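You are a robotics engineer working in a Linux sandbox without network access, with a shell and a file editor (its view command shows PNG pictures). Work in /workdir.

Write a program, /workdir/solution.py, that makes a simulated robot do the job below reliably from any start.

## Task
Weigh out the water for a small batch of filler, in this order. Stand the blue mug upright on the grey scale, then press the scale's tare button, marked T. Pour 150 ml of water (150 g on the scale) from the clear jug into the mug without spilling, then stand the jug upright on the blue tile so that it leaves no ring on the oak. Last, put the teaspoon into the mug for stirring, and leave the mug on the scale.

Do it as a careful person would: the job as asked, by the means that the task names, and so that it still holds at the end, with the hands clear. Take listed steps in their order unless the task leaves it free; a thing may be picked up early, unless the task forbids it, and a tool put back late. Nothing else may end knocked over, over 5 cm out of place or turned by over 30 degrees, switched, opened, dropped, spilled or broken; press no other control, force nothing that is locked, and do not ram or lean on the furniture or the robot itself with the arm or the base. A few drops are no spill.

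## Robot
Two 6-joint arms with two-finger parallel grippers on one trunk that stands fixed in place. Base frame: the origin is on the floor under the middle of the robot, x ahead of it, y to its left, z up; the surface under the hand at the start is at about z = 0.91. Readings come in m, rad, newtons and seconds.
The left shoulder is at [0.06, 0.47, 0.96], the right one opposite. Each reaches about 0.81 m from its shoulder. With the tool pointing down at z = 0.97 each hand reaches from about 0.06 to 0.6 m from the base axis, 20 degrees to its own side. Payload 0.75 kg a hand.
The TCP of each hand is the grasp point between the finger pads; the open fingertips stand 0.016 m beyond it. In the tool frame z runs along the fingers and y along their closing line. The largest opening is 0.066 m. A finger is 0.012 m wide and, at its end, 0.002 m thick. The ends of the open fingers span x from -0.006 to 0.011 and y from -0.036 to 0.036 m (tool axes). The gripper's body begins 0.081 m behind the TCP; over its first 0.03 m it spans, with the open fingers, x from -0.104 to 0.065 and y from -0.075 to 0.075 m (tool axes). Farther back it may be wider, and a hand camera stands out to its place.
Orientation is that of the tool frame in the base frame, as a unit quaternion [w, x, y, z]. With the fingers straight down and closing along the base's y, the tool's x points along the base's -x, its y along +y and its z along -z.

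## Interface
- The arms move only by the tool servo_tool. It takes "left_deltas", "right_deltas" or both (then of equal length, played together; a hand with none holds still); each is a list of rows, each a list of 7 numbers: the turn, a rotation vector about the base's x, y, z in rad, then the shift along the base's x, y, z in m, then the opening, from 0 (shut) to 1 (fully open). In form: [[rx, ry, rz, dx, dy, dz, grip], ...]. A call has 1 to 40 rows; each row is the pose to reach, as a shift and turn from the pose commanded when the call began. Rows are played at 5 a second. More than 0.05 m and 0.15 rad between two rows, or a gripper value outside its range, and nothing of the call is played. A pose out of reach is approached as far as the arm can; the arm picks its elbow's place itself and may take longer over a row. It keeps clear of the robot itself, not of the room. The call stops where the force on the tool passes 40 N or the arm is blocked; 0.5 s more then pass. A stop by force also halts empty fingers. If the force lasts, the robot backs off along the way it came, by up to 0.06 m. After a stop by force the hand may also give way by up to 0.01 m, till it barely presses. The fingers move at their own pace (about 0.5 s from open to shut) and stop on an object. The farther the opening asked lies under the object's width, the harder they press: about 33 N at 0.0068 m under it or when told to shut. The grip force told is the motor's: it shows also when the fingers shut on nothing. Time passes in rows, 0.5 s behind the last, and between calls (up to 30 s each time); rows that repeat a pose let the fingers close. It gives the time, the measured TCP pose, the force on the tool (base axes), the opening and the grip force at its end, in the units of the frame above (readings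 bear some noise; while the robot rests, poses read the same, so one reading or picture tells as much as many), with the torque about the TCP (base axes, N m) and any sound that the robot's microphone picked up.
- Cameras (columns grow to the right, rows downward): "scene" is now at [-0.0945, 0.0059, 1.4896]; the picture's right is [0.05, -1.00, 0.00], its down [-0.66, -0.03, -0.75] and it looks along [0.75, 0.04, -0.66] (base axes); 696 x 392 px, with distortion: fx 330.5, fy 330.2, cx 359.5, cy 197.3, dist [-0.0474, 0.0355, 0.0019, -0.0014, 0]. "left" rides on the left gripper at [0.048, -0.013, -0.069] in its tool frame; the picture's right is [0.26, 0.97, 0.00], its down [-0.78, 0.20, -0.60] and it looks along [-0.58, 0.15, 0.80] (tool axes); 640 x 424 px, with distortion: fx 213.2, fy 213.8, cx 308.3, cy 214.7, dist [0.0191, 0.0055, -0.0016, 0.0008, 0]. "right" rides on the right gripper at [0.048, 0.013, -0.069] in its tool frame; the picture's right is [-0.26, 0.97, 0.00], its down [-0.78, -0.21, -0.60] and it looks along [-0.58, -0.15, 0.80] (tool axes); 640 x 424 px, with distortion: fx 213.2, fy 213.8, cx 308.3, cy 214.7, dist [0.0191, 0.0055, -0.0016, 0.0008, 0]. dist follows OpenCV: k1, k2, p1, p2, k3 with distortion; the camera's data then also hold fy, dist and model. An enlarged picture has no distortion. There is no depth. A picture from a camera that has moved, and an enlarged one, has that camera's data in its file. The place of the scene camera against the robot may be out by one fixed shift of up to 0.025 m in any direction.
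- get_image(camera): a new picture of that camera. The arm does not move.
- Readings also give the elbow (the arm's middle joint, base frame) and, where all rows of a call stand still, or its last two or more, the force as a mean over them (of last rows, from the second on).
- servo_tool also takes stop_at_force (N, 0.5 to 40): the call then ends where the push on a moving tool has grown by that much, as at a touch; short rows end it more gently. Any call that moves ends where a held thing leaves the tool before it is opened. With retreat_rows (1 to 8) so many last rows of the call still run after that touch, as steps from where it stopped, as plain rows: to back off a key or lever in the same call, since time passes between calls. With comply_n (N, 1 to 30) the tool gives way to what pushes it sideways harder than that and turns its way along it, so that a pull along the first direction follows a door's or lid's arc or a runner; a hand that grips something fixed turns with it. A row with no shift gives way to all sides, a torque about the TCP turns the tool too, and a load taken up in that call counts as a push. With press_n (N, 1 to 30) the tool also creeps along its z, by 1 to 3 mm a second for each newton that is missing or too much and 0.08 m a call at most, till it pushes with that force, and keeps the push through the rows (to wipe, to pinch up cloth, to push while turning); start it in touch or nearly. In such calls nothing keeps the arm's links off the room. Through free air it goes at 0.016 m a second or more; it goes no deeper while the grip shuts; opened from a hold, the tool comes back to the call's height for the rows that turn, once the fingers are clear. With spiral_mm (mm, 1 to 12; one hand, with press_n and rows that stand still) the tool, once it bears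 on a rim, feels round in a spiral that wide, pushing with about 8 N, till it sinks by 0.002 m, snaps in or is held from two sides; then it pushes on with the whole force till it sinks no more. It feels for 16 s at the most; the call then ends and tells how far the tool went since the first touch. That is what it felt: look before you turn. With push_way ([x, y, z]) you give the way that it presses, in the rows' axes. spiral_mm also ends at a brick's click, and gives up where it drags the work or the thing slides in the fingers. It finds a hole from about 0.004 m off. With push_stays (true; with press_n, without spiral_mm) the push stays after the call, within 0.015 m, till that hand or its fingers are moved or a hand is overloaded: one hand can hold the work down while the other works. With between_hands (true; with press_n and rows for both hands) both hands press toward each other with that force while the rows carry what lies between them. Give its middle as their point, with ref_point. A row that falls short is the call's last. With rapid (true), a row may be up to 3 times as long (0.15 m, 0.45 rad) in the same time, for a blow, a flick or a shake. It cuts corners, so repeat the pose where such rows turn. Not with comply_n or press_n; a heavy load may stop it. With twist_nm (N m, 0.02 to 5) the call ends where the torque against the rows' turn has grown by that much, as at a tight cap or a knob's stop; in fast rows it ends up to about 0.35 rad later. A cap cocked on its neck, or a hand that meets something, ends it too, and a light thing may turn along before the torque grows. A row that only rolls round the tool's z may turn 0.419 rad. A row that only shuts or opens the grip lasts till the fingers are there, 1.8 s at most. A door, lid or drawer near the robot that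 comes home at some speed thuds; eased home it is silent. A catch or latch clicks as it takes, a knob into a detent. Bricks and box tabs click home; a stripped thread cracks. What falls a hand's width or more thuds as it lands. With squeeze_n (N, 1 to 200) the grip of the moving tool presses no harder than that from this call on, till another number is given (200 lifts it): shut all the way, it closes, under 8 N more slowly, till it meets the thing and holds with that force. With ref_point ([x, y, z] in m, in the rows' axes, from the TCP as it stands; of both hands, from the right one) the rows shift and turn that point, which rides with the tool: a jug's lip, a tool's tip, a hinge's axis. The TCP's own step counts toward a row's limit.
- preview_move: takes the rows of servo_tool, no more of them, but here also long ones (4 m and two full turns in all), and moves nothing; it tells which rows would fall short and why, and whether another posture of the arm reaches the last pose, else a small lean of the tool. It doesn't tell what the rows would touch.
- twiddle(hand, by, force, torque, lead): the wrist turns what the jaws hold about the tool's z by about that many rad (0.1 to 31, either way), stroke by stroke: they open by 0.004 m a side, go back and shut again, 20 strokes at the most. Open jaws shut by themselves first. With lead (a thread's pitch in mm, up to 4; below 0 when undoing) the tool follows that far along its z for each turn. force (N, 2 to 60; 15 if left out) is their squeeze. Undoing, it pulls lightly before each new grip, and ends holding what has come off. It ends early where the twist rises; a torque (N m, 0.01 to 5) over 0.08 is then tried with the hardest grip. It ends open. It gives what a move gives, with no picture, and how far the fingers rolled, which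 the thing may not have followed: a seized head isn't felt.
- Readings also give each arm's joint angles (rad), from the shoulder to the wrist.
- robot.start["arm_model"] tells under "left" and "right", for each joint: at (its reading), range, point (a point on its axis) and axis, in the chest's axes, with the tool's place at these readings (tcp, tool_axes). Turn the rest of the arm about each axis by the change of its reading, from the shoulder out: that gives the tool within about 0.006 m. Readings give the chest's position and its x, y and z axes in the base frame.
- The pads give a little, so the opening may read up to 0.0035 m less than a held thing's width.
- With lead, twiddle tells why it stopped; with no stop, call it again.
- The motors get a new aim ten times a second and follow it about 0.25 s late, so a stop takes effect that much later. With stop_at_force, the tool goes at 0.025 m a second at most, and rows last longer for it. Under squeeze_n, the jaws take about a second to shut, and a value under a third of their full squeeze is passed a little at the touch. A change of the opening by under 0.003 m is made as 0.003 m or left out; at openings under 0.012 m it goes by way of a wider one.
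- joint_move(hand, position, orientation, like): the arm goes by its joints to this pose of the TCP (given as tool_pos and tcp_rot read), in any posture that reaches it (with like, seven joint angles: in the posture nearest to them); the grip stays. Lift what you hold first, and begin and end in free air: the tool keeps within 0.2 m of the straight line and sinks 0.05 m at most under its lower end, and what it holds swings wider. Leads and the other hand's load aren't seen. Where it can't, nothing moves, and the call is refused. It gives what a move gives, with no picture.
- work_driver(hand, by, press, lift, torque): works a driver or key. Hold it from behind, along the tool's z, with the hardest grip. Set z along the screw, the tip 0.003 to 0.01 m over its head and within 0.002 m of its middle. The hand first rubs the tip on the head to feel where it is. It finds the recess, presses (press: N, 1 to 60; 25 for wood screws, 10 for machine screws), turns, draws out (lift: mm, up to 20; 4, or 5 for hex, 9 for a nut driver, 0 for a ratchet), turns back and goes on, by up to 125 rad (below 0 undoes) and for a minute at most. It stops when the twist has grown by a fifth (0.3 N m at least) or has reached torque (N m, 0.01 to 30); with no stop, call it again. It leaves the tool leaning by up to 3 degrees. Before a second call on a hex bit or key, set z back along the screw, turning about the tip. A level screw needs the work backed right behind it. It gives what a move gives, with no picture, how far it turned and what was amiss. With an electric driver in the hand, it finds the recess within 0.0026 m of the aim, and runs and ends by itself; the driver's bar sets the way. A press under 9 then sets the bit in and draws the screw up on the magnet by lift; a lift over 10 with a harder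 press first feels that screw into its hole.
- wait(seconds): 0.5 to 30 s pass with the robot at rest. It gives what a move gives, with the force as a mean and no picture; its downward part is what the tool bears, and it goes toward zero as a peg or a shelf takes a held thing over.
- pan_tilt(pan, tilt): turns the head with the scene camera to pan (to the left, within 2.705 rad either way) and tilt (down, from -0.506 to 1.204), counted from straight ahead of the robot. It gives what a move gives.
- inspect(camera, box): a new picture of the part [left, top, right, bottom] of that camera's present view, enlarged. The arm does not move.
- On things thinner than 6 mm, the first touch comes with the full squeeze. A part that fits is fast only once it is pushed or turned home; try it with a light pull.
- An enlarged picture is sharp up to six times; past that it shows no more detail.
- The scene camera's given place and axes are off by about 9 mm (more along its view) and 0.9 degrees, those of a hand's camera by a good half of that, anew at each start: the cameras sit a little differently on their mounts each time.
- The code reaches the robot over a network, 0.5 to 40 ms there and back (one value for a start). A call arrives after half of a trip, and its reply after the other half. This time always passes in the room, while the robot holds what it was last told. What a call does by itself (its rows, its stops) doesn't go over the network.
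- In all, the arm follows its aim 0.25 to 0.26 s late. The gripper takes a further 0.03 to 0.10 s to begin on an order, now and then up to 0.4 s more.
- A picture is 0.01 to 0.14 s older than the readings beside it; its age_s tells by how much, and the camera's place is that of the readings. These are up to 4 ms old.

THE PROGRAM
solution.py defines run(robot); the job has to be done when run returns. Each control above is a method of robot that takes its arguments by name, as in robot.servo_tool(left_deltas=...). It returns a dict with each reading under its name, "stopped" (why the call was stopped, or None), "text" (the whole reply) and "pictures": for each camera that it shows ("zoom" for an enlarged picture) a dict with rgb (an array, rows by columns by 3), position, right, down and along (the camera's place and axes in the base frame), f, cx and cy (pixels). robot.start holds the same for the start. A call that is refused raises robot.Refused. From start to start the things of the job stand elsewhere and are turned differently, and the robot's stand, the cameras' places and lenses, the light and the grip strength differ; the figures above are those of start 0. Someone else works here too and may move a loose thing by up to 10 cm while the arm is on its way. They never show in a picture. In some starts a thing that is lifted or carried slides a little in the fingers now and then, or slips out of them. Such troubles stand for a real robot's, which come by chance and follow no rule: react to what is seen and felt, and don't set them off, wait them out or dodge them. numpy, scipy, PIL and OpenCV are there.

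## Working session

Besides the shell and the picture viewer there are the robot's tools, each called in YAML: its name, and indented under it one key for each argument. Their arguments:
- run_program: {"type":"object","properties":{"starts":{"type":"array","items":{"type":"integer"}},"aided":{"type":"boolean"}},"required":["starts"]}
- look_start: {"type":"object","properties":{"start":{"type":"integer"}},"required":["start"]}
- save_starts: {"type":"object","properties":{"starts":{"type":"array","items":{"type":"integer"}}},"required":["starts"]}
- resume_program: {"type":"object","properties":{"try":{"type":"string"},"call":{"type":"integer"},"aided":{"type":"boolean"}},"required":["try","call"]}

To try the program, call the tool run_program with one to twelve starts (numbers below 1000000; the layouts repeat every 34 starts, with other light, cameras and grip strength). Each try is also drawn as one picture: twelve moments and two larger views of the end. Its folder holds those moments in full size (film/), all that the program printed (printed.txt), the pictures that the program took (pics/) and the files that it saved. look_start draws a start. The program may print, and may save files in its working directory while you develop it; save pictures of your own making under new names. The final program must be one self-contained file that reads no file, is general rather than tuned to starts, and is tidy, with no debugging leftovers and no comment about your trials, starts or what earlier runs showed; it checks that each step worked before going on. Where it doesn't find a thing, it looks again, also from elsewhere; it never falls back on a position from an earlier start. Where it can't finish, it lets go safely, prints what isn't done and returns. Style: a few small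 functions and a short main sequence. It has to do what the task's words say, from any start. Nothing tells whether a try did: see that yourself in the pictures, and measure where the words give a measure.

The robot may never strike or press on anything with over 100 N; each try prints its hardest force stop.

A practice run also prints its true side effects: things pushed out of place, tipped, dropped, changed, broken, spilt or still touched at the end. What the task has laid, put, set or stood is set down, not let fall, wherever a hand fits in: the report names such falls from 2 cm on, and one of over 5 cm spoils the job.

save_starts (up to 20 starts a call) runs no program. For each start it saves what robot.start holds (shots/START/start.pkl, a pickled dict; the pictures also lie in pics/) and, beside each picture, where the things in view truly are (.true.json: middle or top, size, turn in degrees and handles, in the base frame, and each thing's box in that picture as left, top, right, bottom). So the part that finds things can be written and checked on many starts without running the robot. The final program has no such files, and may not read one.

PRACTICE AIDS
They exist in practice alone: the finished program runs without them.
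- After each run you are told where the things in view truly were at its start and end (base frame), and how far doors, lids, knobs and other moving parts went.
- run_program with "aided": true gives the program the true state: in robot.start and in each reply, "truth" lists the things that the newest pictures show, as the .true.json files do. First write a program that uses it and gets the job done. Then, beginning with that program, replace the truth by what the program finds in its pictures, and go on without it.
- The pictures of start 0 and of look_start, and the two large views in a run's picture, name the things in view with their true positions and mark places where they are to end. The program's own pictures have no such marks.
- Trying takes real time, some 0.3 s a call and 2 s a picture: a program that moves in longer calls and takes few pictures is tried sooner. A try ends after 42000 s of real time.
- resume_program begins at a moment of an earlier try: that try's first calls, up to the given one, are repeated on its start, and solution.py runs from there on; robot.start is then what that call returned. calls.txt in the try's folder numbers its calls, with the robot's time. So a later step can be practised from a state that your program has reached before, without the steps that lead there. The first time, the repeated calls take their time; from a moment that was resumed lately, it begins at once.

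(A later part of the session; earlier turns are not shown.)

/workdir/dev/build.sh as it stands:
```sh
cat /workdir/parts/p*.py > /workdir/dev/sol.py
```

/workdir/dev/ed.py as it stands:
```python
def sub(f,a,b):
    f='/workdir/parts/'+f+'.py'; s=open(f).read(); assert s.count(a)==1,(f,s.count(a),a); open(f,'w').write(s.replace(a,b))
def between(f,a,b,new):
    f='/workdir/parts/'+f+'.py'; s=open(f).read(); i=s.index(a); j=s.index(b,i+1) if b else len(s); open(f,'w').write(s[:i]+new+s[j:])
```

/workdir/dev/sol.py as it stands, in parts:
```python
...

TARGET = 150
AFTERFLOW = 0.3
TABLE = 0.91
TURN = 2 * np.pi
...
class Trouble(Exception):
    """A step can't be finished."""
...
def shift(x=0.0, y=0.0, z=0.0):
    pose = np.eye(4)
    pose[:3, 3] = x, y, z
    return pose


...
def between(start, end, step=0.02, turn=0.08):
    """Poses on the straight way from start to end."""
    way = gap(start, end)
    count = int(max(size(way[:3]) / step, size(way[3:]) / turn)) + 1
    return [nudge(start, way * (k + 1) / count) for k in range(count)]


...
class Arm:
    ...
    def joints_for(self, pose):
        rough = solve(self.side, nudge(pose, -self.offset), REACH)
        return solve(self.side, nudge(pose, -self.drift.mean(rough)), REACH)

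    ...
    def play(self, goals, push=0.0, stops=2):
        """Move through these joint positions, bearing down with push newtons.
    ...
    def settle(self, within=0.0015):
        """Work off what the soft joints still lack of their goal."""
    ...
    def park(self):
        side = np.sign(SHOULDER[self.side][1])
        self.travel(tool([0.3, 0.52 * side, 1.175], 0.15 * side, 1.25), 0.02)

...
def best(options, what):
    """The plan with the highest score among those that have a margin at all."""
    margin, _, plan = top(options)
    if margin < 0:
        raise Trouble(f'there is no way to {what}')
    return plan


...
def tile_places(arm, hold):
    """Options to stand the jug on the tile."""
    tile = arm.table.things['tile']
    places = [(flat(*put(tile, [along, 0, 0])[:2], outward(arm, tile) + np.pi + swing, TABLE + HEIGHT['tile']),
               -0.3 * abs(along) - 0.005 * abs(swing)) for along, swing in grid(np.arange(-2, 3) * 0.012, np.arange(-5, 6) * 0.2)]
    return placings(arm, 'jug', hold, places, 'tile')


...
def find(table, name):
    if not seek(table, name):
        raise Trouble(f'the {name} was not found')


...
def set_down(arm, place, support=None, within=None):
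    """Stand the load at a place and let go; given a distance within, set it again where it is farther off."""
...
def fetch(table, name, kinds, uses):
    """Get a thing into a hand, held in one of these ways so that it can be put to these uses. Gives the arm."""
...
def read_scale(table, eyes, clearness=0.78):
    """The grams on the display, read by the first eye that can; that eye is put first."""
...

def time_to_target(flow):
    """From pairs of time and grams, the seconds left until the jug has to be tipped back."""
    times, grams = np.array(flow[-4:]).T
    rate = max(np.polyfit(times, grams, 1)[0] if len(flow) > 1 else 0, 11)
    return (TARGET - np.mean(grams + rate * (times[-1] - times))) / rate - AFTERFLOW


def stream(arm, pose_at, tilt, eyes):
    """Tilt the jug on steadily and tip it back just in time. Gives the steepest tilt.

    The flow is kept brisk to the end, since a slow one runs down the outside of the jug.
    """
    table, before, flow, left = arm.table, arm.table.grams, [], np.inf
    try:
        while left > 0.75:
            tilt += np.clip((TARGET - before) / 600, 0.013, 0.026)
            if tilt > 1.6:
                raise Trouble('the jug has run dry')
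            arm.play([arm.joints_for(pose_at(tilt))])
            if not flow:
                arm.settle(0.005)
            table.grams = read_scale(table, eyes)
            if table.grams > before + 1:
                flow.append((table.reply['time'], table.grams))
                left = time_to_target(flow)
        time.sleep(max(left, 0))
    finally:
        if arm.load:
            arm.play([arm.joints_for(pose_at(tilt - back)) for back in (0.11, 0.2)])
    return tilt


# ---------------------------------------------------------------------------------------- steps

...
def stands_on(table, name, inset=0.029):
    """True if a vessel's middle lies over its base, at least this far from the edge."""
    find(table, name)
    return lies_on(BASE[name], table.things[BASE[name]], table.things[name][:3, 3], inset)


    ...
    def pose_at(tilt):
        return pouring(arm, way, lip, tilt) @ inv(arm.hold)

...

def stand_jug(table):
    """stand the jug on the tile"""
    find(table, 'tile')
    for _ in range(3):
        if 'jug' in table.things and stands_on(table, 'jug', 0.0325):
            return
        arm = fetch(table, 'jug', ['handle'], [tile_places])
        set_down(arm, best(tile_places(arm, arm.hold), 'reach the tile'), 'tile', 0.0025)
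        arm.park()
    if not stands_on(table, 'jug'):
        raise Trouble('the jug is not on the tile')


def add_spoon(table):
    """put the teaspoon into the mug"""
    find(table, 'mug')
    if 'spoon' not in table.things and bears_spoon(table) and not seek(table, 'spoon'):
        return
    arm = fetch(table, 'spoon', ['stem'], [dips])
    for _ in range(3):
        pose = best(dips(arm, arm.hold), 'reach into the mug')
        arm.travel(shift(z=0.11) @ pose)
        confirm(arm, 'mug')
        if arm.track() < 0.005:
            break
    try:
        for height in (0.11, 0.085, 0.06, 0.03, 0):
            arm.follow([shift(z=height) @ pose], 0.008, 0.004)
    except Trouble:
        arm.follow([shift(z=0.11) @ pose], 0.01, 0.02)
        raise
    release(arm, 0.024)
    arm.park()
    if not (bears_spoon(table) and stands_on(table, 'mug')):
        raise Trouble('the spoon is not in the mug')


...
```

View /workdir/runs/036_start72/film.png

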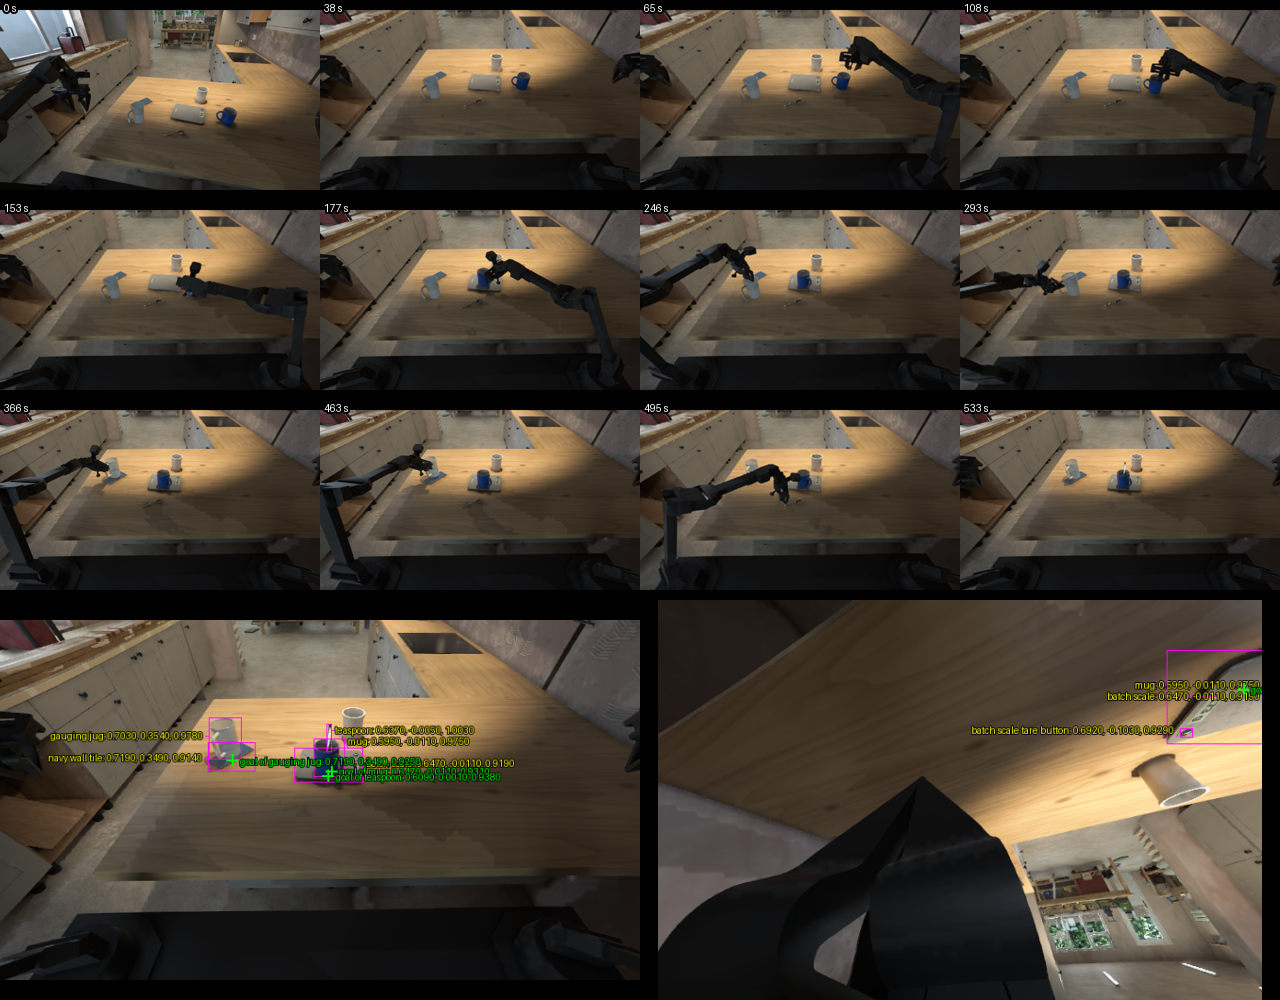

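```bash
cd /workdir; awk '/STEP stand the jug/{f=1} /STEP put the/{f=0} f' runs/036_start72/log.txt | grep -vE 'servo_tool|inspect|get_image' | cut -c1-170 | head -120
cat > dev/t52.py <<'E'
import numpy as np
D={38:(.694,.355,168,.719,.349,-38),45:(.673,.286,165,.695,.281,-87),46:(.735,.278,139,.756,.264,1),47:(.666,.166,166,.681,.158,-180),72:(.703,.354,170,.719,.349,-38),41:(.584,.277,159,.603,.272,38),51:(.716,.191,162,.755,.182,162),52:(.728,.325,167,.752,.325,23),53:(.625,.025,141,.644,.009,-8),68:(.611,.241,148,.629,.229,17)}
for s,(x,y,a,tx,ty,b) in D.items():
    a,b=np.radians([a,b]); d=np.array([x-.023*np.cos(a)-tx,y-.023*np.sin(a)-ty])
    print(s,'along %.1f across %.1f'%(1000*d@[np.cos(b),np.sin(b)],1000*d@[-np.sin(b),np.cos(b)]))
E
python dev/t52.py; for s in 38 45 46 47 72 41 51 52 53 68; do echo -n "$s: "; awk '/STEP stand the jug/{f=1} /STEP put the/{f=0} f' runs/036_start$s/log.txt | grep -E '>> set_down|descend' | awk '{printf "%s ", $2}'; echo; done
```

```text
   == STEP stand the jug on the tile wall 2154 cpu 48
   CHECKPOINT stand_jug 341
   -- match tile 0.93
   -- locate tile (737 365 910 y143 t0) 0.93
   -- update tile True (737 365 910 y143 t0)
   >> set_down tile
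   -- register  n48 [-3.7 -2.1  3.3  1.2  1.7  6.2]
   -- match tile 0.84
   -- match tile 0.29
   -- register  n50 [-3.8 -2.2  3.4  2.   1.1  6.7]
   -- register ['jug'] n72 [  3.8  -2.5  -1.5 -13.9  84.4  -2.4]
   -- register ['jug'] n81 [   3.7   -2.6   -1.3  -99.1 -146.     5.5]
   -- register ['jug'] n70 [   1.2   -3.    -0.6 -205.2 -404.3    8.9]
   -- register ['jug'] n0 [   4.4   -3.    -4.2  -41.6 -132.4   36.9]
   -- track 11 (736 360 932 y159 t5) ERR [ 0.3 -0.9  0.9] yaw 157 tilt 3
   -- descend [ -2.4   0.9   1.5  -6.2 -16.6   8.7]
   >> release
   -- match jug 0.74
   -- locate jug (744 368 918 y159 t0) 0.71
   -- update jug True (744 368 918 y159 t0)
   -- match jug 0.73
   -- locate jug (744 368 918 y159 t0) 0.71
   -- update jug True (744 368 918 y159 t0)
   >> take jug
   -- register  n151 [-0.1 -3.   1.2  1.3 -8.3  0.1]
   -- match jug 0.71
   -- match jug 0.59
   -- spin jug (744 368 918 y159 t0) (744 368 918 y159 t0)
   -- register  n107 [-2.1  0.6  2.2  4.5 -3.   3.5]
   -- match jug 0.76
   -- match jug 0.66
   -- register  n83 [-0.6  0.6  1.3  2.1  2.6  2.6]
   -- match jug 0.75
   -- match jug 0.58
   -- register  n53 [ 0.8  1.6 -2.1 -7.4  5.  -3.2]
   -- register ['jug'] n65 [-2.6 -1.1  0.4 -5.  39.  14.9]
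   -- register ['jug'] n72 [  -1.9   -0.8    0.   -95.1 -188.4   19.7]
   -- register ['jug'] n79 [   1.4    0.9   -1.2 -188.4 -398.8  -11.8]
   -- register ['jug'] n0 [   8.3   -3.8   -6.6 -214.5 -196.6   14.9]
   -- track 8 (739 368 939 y158 t4) ERR [ 4.1  0.2 -1. ] yaw 158 tilt 1
   >> set_down tile
   -- register  n15 [  2.4  -1.1  -0.6 -10.5   3.5 -13.4]
   -- match tile 0.86
   -- match tile 0.51
   -- register  n15 [  2.5  -1.   -0.7 -10.4   3.2 -14. ]
   -- register ['jug'] n65 [-2.6 -2.1  1.1  4.6 -5.3 43.5]
   -- register ['jug'] n60 [  -2.6   -2.     1.7  -23.7 -247.1   30.7]
   -- register ['jug'] n66 [  -2.8   -2.2    1.   -50.7 -505.5   24.4]
   -- register ['jug'] n39 [   2.8   -5.1   -2.8  -77.8 -291.5  -17.3]
   -- track 5 (735 366 939 y174 t1) ERR [-0.6 -2.4  0.8] yaw 171 tilt 3
   -- descend [  1.7   0.4   1.1  -3.  -11.8  -6.2]
   -- descend [  1.7   1.8  -0.1  -5.2 -28.2   0.7]
   -- descend [  2.9   2.   -0.8  -0.4 -16.7   9.8]
   >> release
   -- match jug 0.59
   -- locate jug (747 369 918 y171 t0) 0.71
   -- update jug True (747 369 918 y171 t0)
   -- match jug 0.71
   -- locate jug (747 369 918 y171 t0) 0.72
   -- update jug True (747 369 918 y171 t0)
   >> take jug
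   -- register  n107 [ -1.7  -2.6  -1.2   2.1 -18.   -2.2]
   -- match jug 0.72
   -- match jug 0.58
   -- spin jug (747 369 918 y171 t0) (747 369 918 y171 t0)
   -- register  n72 [ -2.2   0.7  -0.8  -9.7 -20.8  -5. ]
   -- match jug 0.74
   -- match jug 0.69
   -- register  n62 [  0.3   0.5  -0.3  -3.8 -18.7  -5.4]
   -- match jug 0.71
   -- match jug 0.63
   -- register  n19 [ 1.6  1.  -2.6 -4.9  1.2 -6.5]
   -- register ['jug'] n72 [-2.3 -0.8  0.6 -4.5 46.5  2.7]
   -- register ['jug'] n76 [  -0.8    0.4    0.   -42.  -192.8  -23. ]
   -- register ['jug'] n77 [  -0.6   -0.1   -0.9  -90.1 -440.6   15.6]
   -- register ['jug'] n50 [   3.     0.8   -4.6 -174.6 -433.4   64.7]
   -- track 7 (740 370 937 y171 t3) ERR [ 1.6 -1.1  0.3] yaw 170 tilt 1
   >> set_down tile
   -- register  n8 [-1.1 -0.7 -0.7  4.3  2.3  2.2]
   -- match tile 0.88
   -- match tile 0.63
   -- register  n11 [-0.8 -1.2 -0.7  8.7  1.6  9.6]
   -- register ['jug'] n74 [ 0.3 -0.4  0.2  9.9  7.3 -0.3]
   -- register ['jug'] n72 [   0.3   -0.4    0.2  -25.8 -239.6   -6. ]
   -- register ['jug'] n64 [   2.5    0.9   -0.2  -80.2 -401.2   15.4]
   -- register ['jug'] n0 [   5.    -2.9   -4.4  -32.5 -291.2    8.4]
   -- track 1 (737 365 937 y171 t1) ERR [ 1.6 -0.3  0.3] yaw 170 tilt 3
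   -- descend [ 0.1  2.1 -0.2  3.3 -7.5  3.6]
   >> release
   -- match jug 0.68
   -- locate jug (746 367 918 y171 t0) 0.72
   -- update jug True (746 367 918 y171 t0)
38 along -2.7 across -0.6
45 along 1.0 across 0.2
46 along -3.7 across -1.0
47 along -7.3 across -2.4
72 along 4.6 across 4.9
41 along -0.0 across -4.1
51 along 16.9 across 3.5
52 along -3.5 across -4.1
53 along -1.3 across 1.4
68 along 1.4 across -0.6
38: set_down descend descend descend 
45: set_down descend 
46: set_down descend descend descend 
47: set_down descend 
72: set_down descend set_down descend descend descend set_down descend 
41: set_down descend 
51: set_down descend descend descend 
52: set_down descend descend 
53: set_down descend descend descend 
68: set_down descend 
```

```bash
cd /workdir; awk '/STEP put the/{f=1} f' runs/036_start52/log.txt | grep -vE 'inspect|get_image' | cut -c1-190 | head -90
```

```text
   == STEP put the teaspoon into the mug wall 1846 cpu 29
   CHECKPOINT add_spoon 256
   -- match mug 0.69
   -- locate mug (602 47 928 y-154 t0) 0.68
   -- update mug True (602 47 928 y-154 t0)
   -- match spoon 0.8
   -- locate spoon (422 107 910 y56 t0) 0.78
   -- update spoon True (422 107 910 y56 t0)
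   >> take spoon
259 servo_tool t245.8 l n40 p[ 419.4  128.6 1051.3] F[-22.1  19.3 -13. ] w29.7
260 servo_tool t247.2 l n4 p[ 404.2   94.5 1029. ] F[-21.1  20.5 -10.1] w29.7
261 servo_tool t247.9 l n1 p[ 410.1   90.  1028.7] F[ 3.8 -2.4 -0.3] w29.7
262 servo_tool t248.6 l n1 p[ 409.7   89.5 1029.3] F[ 12.5 -13.2   2.6] w29.7
263 servo_tool t249.3 l n1 p[ 410.1   92.9 1029.6] F[-3.9  3.3 -8.9] w29.7
264 servo_tool t250.2 l n1 p[ 410.    90.7 1029.9] F[ 25.4 -23.2  10.4] w29.7
265 servo_tool t250.9 l n1 p[ 406.7   90.6 1032.6] F[ -2.6   1.6 -10. ] w29.7
   -- register  n74 [ 0.5 -1.5 -0.2  1.6  1.1 -4.4]
   -- match spoon 0.75
   -- match spoon 0.66
268 servo_tool t253.7 l n8 p[398.1  79.4 964.3] F[  8.5 -10.    6.1] w29.7
269 servo_tool t254.4 l n1 p[402.8  77.9 968.1] F[-18.5  18.5  -6. ] w29.7
270 servo_tool t255.1 l n1 p[403.3  77.6 965.2] F[ 4.  -4.5  5.5] w29.7
271 servo_tool t255.8 l n1 p[401.   79.2 961.6] F[-2.5  2.4  1.9] w29.7
   -- register  n43 [ -1.2  -1.9  -0.7   8.4 -11.7  16. ]
   -- match spoon 0.67
   -- match spoon 0.83
274 servo_tool t257.6 l n4 p[399.9  76.3 941.5] F[ 3.7 -3.7  6.9] w29.7
275 servo_tool t258.4 l n1 p[399.6  75.3 933.7] F[ 3.9 -4.2  7.6] w29.7
276 servo_tool t259.1 l n1 p[399.3  75.2 929. ] F[ 3.6 -3.2  7.3] w29.7
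277 servo_tool t259.8 l n1 p[399.8  75.  927.7] F[ 6.3 -6.1 12. ] w28.9
278 servo_tool t260.5 l n1 p[400.   74.9 927.5] F[ 12.1 -12.   18.5] w28.4
   -- descend [ 0.  -1.7  0.2 -9.2 -1.   2.1]
279 servo_tool t261.3 l n1 p[399.8  75.1 927.5] F[-0.7  0.2  0.6] w28.9
   -- register  n37 [-1.3 -4.5 -2.6 -5.1  2.9  9.5]
   -- match spoon None
   -- match spoon 1.0
282 servo_tool t262.7 l n1 p[399.8  75.  927.7] F[-8.3  8.1 -0.1] w7.0
283 servo_tool t263.8 l n3 p[399.9  75.1 943.2] F[-4.8  4.6 -9.4] w7.0 H[30  1  7] t1 f925
284 servo_tool t264.5 l n1 p[400.6  74.3 943.8] F[ 17.7 -18.    1. ] w7.0 H[31  0  6] t1 f926
285 servo_tool t265.2 l n1 p[400.5  74.6 946.9] F[ 14.7 -16.2  -1.4] w7.0 H[31  1  6] t0 f929
   -- track 0 (423 104 929 y56 t1) ERR [-2.1 -1.8  0.4] yaw 56 tilt 0
288 servo_tool t267.9 l n32 p[ 386.1   93.9 1017.6] F[ 3.1 -1.7  2.6] w0.0 H[ 14   7 100] t5 f909 STOP stopped in row 6 (left hand): the held thing left the tool; the commanded pose is now t
   >> recover
   >> release
289 servo_tool t268.6 l n1 p[ 388.3   93.6 1018.8] F[ 15.6 -14.6   3.6] w30.0
290 servo_tool t270.7 l n8 p[ 391.9   99.5 1108. ] F[-4.1  3.8 -0.8] w30.0
291 servo_tool t279.3 l n40 p[ 325.9  485.8 1211.3] F[11.5 -0.3 14.4] w30.0
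292 servo_tool t281.0 l n6 p[ 290.7  512.6 1207.1] F[ 9.4 -0.9 11.1] w30.0
293 servo_tool t282.1 r n3 p[ 289.  -523.4 1207. ] F[-2.5 -1.8 -3.7] w0.0
   -- match scale 0.78
   -- locate scale (648 58 910 y-21 t0) 0.76
   -- update scale True (648 58 910 y-21 t0)
   -- match tile None
   -- update tile True (761 333 910 y23 t0)
   -- match cup 0.84
   -- locate cup (837 -66 910 y175 t0) 0.84
   -- update cup True (837 -66 910 y175 t0)
   -- match mug 0.69
   -- locate mug (602 47 928 y-154 t0) 0.69
   -- update mug True (602 47 928 y-154 t0)
   -- match jug 0.73
   -- locate jug (762 330 918 y169 t0) 0.72
   -- update jug True (762 330 918 y169 t0)
   -- match mug 0.68
   -- locate mug (602 47 928 y-154 t0) 0.67
   -- update mug True (602 47 928 y-154 t0)
   >> weigh
   -- read_display 0.95 150
   -- locate spoon (396 97 910 y52 t0) 0.80
   -- locate spoon (310 -453 910 y-98 t0) 0.22
   -- search spoon (396 97 910 y52 t0)
   >> take spoon
304 servo_tool t292.8 l n40 p[ 394.6  106.2 1064. ] F[-19.   18.4 -11.5] w30.0
305 servo_tool t293.9 l n3 p[ 383.1   82.1 1049.1] F[-17.6  20.9 -10.2] w30.0
306 servo_tool t294.6 l n1 p[ 381.6   82.2 1034.4] F[ 4.7 -3.5  8.3] w30.0
   -- register  n39 [ -1.2   2.8  -3.4 -20.7  -9.2  12.2]
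   -- match spoon 0.73
   -- match spoon 0.57
309 servo_tool t297.3 l n8 p[373.4  72.3 962.5] F[ 5.8 -4.7  6.7] w30.0
   -- register  n38 [ 0.7 -0.6  0.4 -5.1  0.6 11. ]
   -- match spoon 0.72
   -- match spoon 0.9
312 servo_tool t299.1 l n4 p[370.4  69.7 943. ] F[ 3.5 -3.3  6.4] w30.0
313 servo_tool t299.9 l n1 p[372.8  69.8 941.1] F[-16.1  18.8  -5. ] w30.0
314 servo_tool t300.6 l n1 p[373.8  70.5 934.3] F[ 3.3 -3.9  6.3] w30.0
315 servo_tool t301.3 l n1 p[374.2  70.8 930.2] F[ 3.1 -3.7  6.8] w30.0
316 servo_tool t302.0 l n1 p[374.4  70.9 927.9] F[ 10.8 -11.3  15.9] w28.9
   -- descend [ 1.9  1.6  0.5 -2.8  3.8  2.6]
317 servo_tool t302.7 l n1 p[374.3  71.1 927.8] F[ 13.  -15.5   9.4] w29.4
   -- register  n39 [ 1.  -1.1  0.4 -6.8 14.4  5.9]
```

```bash
cd /workdir; awk '/STEP stand the jug/{f=1} /STEP put the/{f=0} f' runs/036_start72/log.txt | awk '/-- track 1 /{f=1} f' | cut -c1-150 | head -30;  awk '/STEP stand the jug/{f=1} /STEP put the/{f=0} f' runs/036_start72/log.txt | awk '/-- track 5 /{f=1} f' | cut -c1-150 | head -44; ls runs/036_start72/pics | tail -40 | tr '\n' ' '
```

```text
   -- track 1 (737 365 937 y171 t1) ERR [ 1.6 -0.3  0.3] yaw 170 tilt 3
475 servo_tool t469.9 l n1 p[ 662.6  339.9 1012.2] F[ 3.8 -2.5  4.3] w4.6 H[-1 17 39] t3 f928
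476 servo_tool t470.7 l n1 p[ 664.5  344.  1013.4] F[-18.8   3.7  -5.4] w4.6 H[-2 17 38] t3 f929
477 servo_tool t471.4 l n1 p[ 664.   343.1 1012.1] F[3.1 0.  5.3] w4.6 H[-2 16 38] t3 f928
478 servo_tool t472.2 l n1 p[ 663.   342.8 1004.4] F[3.4 0.1 5.9] w4.6 H[-2 17 38] t3 f920
479 servo_tool t472.9 l n1 p[662.8 342.9 999.7] F[ 3.7 -1.1  4.9] w4.6 H[-1 18 38] t3 f916
480 servo_tool t473.6 l n1 p[663.3 342.6 999.2] F[ 3.8 -1.8  6.6] w4.6 H[-2 18 38] t3 f915
   -- descend [ 0.1  2.1 -0.2  3.3 -7.5  3.6]
481 inspect scene
   >> release
482 servo_tool t474.5 l n1 p[661.6 345.1 988. ] F[ 1.2 -0.9  4.5] w36.5
483 servo_tool t476.4 l n7 p[ 632.6  356.7 1023.9] F[18.9 -5.1 -0.5] w36.5
484 servo_tool t477.2 l n1 p[ 632.   354.4 1053.6] F[ 0.1  0.3 -6.9] w36.5
485 servo_tool t481.9 l n21 p[ 277.9  518.1 1201.4] F[ -2.2   1.1 -10.8] w36.5
486 inspect scene
   -- match jug 0.68
   -- locate jug (746 367 918 y171 t0) 0.72
   -- update jug True (746 367 918 y171 t0)
   -- track 5 (735 366 939 y174 t1) ERR [-0.6 -2.4  0.8] yaw 171 tilt 3
401 servo_tool t407.0 l n2 p[ 662.7  342.6 1018.7] F[ 0.9 -2.   3.3] w4.6 H[-2 17 38] t4 f935
402 servo_tool t407.8 l n1 p[ 663.2  343.3 1013.5] F[-19.2   3.1  -4.1] w4.6 H[-2 17 37] t3 f930
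403 servo_tool t408.5 l n1 p[ 664.4  343.8 1010.7] F[-19.6   5.7  -6.1] w4.6 H[-2 17 38] t3 f927
404 servo_tool t409.2 l n1 p[ 664.6  342.  1002. ] F[ 3.5 -1.6  5.3] w4.6 H[-2 17 38] t3 f919
405 servo_tool t410.0 l n1 p[664.6 341.7 998.6] F[ 3.8 -0.4  6.4] w4.6 H[-2 18 37] t3 f915
406 servo_tool t410.7 l n1 p[665.4 341.7 998.3] F[ 3.6 -0.9  8.2] w4.6 H[-2 18 37] t3 f915
   -- descend [  1.7   0.4   1.1  -3.  -11.8  -6.2]
407 inspect scene
408 servo_tool t412.0 l n3 p[ 668.   344.  1008.3] F[ -3.    0.6 -10.6] w4.6 H[-2 18 37] t3 f925
409 servo_tool t412.7 l n1 p[ 666.7  343.5 1009.6] F[21.3 -4.7 -1.7] w4.6 H[-2 17 37] t3 f926
410 servo_tool t413.7 l n2 p[ 663.5  340.7 1006.8] F[20.3 -4.9 -1.1] w4.6 H[-1 18 39] t3 f922
411 servo_tool t414.4 l n1 p[ 661.7  339.7 1008.1] F[11.1 -2.4 -7. ] w4.6 H[-2 18 38] t2 f925
412 servo_tool t415.2 l n1 p[ 662.2  340.4 1010.9] F[11.9 -3.5 -6. ] w4.6 H[-1 18 39] t3 f927
413 servo_tool t415.9 l n1 p[ 664.   341.4 1011.3] F[ 5.8 -3.4  2.3] w4.6 H[-1 18 39] t4 f927
414 servo_tool t416.7 l n1 p[ 663.6  342.1 1008.8] F[ 6.5 -1.4  4.7] w4.6 H[-1 18 38] t4 f925
415 servo_tool t417.4 l n1 p[ 663.1  342.1 1007. ] F[ 5.4 -1.2  4.5] w4.6 H[-1 18 38] t4 f922
416 servo_tool t418.2 l n1 p[ 662.8  341.8 1004.1] F[ 4.2 -0.5  5.4] w4.6 H[-2 19 38] t4 f920
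417 servo_tool t418.9 l n1 p[ 662.9  342.1 1002.2] F[3.1 0.1 5.2] w4.6 H[-1 18 39] t4 f917
418 servo_tool t419.7 l n1 p[663.1 340.8 998.4] F[ 3.2 -1.3  5. ] w4.6 H[-1 19 38] t4 f914
419 servo_tool t420.4 l n1 p[663.6 340.5 998.1] F[ 3.2 -0.5  8.7] w4.6 H[-2 20 38] t5 f914
   -- descend [  1.7   1.8  -0.1  -5.2 -28.2   0.7]
420 inspect scene
421 servo_tool t421.6 l n3 p[ 664.5  341.7 1013.6] F[  0.1  -0.1 -10.7] w4.6 H[-1 19 38] t5 f929
422 servo_tool t422.4 l n1 p[ 664.5  341.6 1018.7] F[  0.8   0.5 -11.6] w4.6 H[-2 19 38] t5 f934
423 servo_tool t423.1 l n1 p[ 662.   338.4 1022.6] F[13.3 -1.7 -7.3] w4.6 H[-1 19 38] t4 f938
424 servo_tool t423.9 l n1 p[ 658.   339.1 1013.8] F[12.1 -1.2  1.5] w4.6 H[-1 18 37] t3 f930
425 servo_tool t424.6 l n1 p[ 658.9  340.8 1015. ] F[-12.2   2.5  -5.6] w4.6 H[-2 18 38] t3 f931
426 servo_tool t425.4 l n1 p[ 662.2  342.2 1021.2] F[-13.9   3.8  -3.4] w4.6 H[-2 18 38] t4 f937
427 servo_tool t426.1 l n1 p[ 661.8  340.7 1017.7] F[ 2.  -1.2  4.4] w4.6 H[-2 18 38] t4 f934
428 servo_tool t427.0 l n1 p[ 661.9  342.2 1012.5] F[ 1.5 -0.6  2.4] w4.6 H[-1 18 38] t3 f928
429 servo_tool t427.7 l n1 p[ 662.6  342.  1004.9] F[ 2.  -0.5  5.7] w4.6 H[-2 18 38] t3 f921
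430 servo_tool t428.4 l n1 p[ 661.7  342.1 1000.7] F[2.9 0.2 5.1] w4.6 H[-1 18 38] t3 f917
431 servo_tool t429.3 l n1 p[663.  341.4 998.8] F[ 3.  -1.3  6. ] w4.6 H[-1 19 38] t4 f915
432 servo_tool t430.0 l n1 p[663.3 340.7 998.3] F[ 4.9 -1.   9.7] w4.6 H[-1 19 38] t4 f914
   -- descend [  2.9   2.   -0.8  -0.4 -16.7   9.8]
   >> release
433 servo_tool t431.3 l n1 p[661.9 342.6 985.3] F[ 2.4 -0.5  4.7] w35.5
434 servo_tool t433.2 l n7 p[ 631.3  350.6 1021.6] F[13.5 -3.4 -3.7] w35.5
435 servo_tool t434.0 l n1 p[ 631.6  348.4 1053.6] F[ 0.  -0.7 -8. ] w35.5
436 servo_tool t438.8 l n21 p[ 281.9  513.3 1198.6] F[ 0.5  0.9 -9.4] w35.5
437 inspect scene
   -- match jug 0.59
   -- locate jug (747 369 918 y171 t0) 0.71
506_zoom.json 506_zoom.png 507_scene.json 507_scene.png 514_zoom.json 514_zoom.png 519_zoom.json 519_zoom.png 520_zoom.json 520_zoom.png 521_zoom.json 521_zoom.png 524_zoom.json 524_zoom.png 525_left.json 525_left.png 529_zoom.json 529_zoom.png 530_left.json 530_left.png 537_zoom.json 537_zoom.png 538_left.json 538_left.png 542_left.json 542_left.png 543_scene.json 543_scene.png 546_zoom.json 546_zoom.png 547_left.json 547_left.png 548_left.json 548_left.png 549_scene.json 549_scene.png 559_zoom.json 559_zoom.png 560_zoom.json 560_zoom.png 
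```

```bash
cd /workdir; python - <<'E'
import sys; sys.path.insert(0,'dev')
from ed import *
between('p7','def time_to_target(flow):','# ---------------------------------------------------------------------------------------- steps','''def stream(arm, pose_at, tilt, eyes):
    """Tilt the jug on steadily and tip it back just in time. Gives the steepest tilt.

    The flow is kept brisk to the end, since a slow one runs down the outside of the jug.
    """
    table, before, pause = arm.table, arm.table.grams, np.inf
    pace = np.clip((TARGET - before) / 15, 0.5, 1)
    try:
        while pause > 0.92:
            tilt += pace * TILT_STEP
            if tilt > 1.6:
                raise Trouble('the jug has run dry')
            arm.play([arm.joints_for(pose_at(tilt))])
            if pause == np.inf:
                arm.settle(0.005)
            table.grams = read_scale(table, eyes)
            if table.grams > before + 1:
                pause = ((TARGET - table.grams) / pace - AFTERFLOW) / EBB
        time.sleep(max(pause, 0))
    finally:
        if arm.load:
            arm.play([arm.joints_for(pose_at(tilt - back)) for back in (0.11, 0.2)])
    return tilt


''')
sub('p1','''TARGET = 150
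AFTERFLOW = 0.3
''','''TARGET = 150  # grams of water
TILT_STEP = 0.026  # rad by which the jug is tilted between two readings
EBB = 11  # grams a second that go on flowing while the jug is held still
AFTERFLOW = 6.5  # grams that arrive while it is tipped back
''')
between('p7','def stand_jug(table):','def add_spoon(table):','''def stand_jug(table):
    """stand the jug on the tile"""
    find(table, 'tile')
    allowance = np.zeros(2)
    for _ in range(3):
        if 'jug' in table.things and stands_on(table, 'jug', 0.0325):
            return
        arm = fetch(table, 'jug', ['handle'], [tile_places])
        place = best(tile_places(arm, arm.hold), 'reach the tile')
        set_down(arm, shift(*allowance) @ place, 'tile', 0.0025)
        arm.park()
        find(table, 'jug')
        allowance = np.clip(allowance + 0.6 * (place - table.things['jug'])[:2, 3], -0.005, 0.005)
    if not stands_on(table, 'jug'):
        raise Trouble('the jug is not on the tile')


''')
E
sed -i "/wrap(sol,'time_to_target'/d" dev/dbg.py; sh dev/build.sh; grep -n "def stream" -A32 dev/sol.py | tail -12; cat dev/t11.py; ls shots | tr '\n' ' '
```

```text
1443-            arm.play([arm.joints_for(pose_at(tilt - back)) for back in (0.11, 0.2)])
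1444-    return tilt
1445-
1446-
1447-# ---------------------------------------------------------------------------------------- steps
1448-
1449-def survey(table):
1450-    """find the things"""
1451-    for arm in table.arms:
1452-        arm.park()
1453-    table.face()
1454-    for name in ('scale', 'mug', 'jug', 'tile'):
import sys; sys.path.insert(0,'/workdir/dev')
from fake import *
from sol import *
import sol
from vis import truepose
import time, pickle
N={'mug':'mug','scale':'batch scale','jug':'gauging jug','tile':'navy wall tile','spoon':'teaspoon'}
def align(things,truth):
    A=np.array([things[n][:2,3] for n in('mug','scale','jug','tile')]); B=np.array([truth[n][:2,3] for n in('mug','scale','jug','tile')])
    a,b=A-A.mean(0),B-B.mean(0); th=np.arctan2((a[:,0]*b[:,1]-a[:,1]*b[:,0]).sum(),(a*b).sum())
    return shift(*B.mean(0))@rot('z',th)@shift(*-A.mean(0))
L=[]
loc=sol.locate
def locate(v,n,*a):
    r=loc(v,n,*a); L.append(r[1]); return r
sol.locate=locate
def one(run):
    F=Fake(run); t=Table(F); t.face(); t0=time.time(); s=''; sh={}
    for name in('scale','mug','jug','tile','cup','spoon'):
        L.clear(); ok=t.search(name,t); sh[name]=' '.join('%.2f'%e for e in L)
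        if not ok: print(F.name,'NOT FOUND',name,sh[name])
        if name in('scale','tile'): t.level()
    tr={n:truepose(F.truth[N[n]]) for n in N}; A=align(t.things,tr)
    for n in t.things:
        s+=' %s[%s]'%(n[:2],sh[n])
        if n in N:
            g=gap(tr[n],A@t.things[n]); y=np.degrees(g[5]); y=(y+90)%180-90 if n=='tile' else y; s+='(%.0f %.0f %.0f)'%(1000*g[0],1000*g[1],y)
        else: s+='(%.0f %.0f)'%tuple(1000*(inv(t.things['scale'])@t.things[n])[:2,3])
    print(F.name,s,'%.1f'%(time.time()-t0),flush=True)
if __name__=='__main__':
    from multiprocessing import Pool
    Pool(2).map(one,RUNS,1)
0 1 10 11 12 13 14 15 16 17 18 19 2 3 4 5 6 7 8 9 
```

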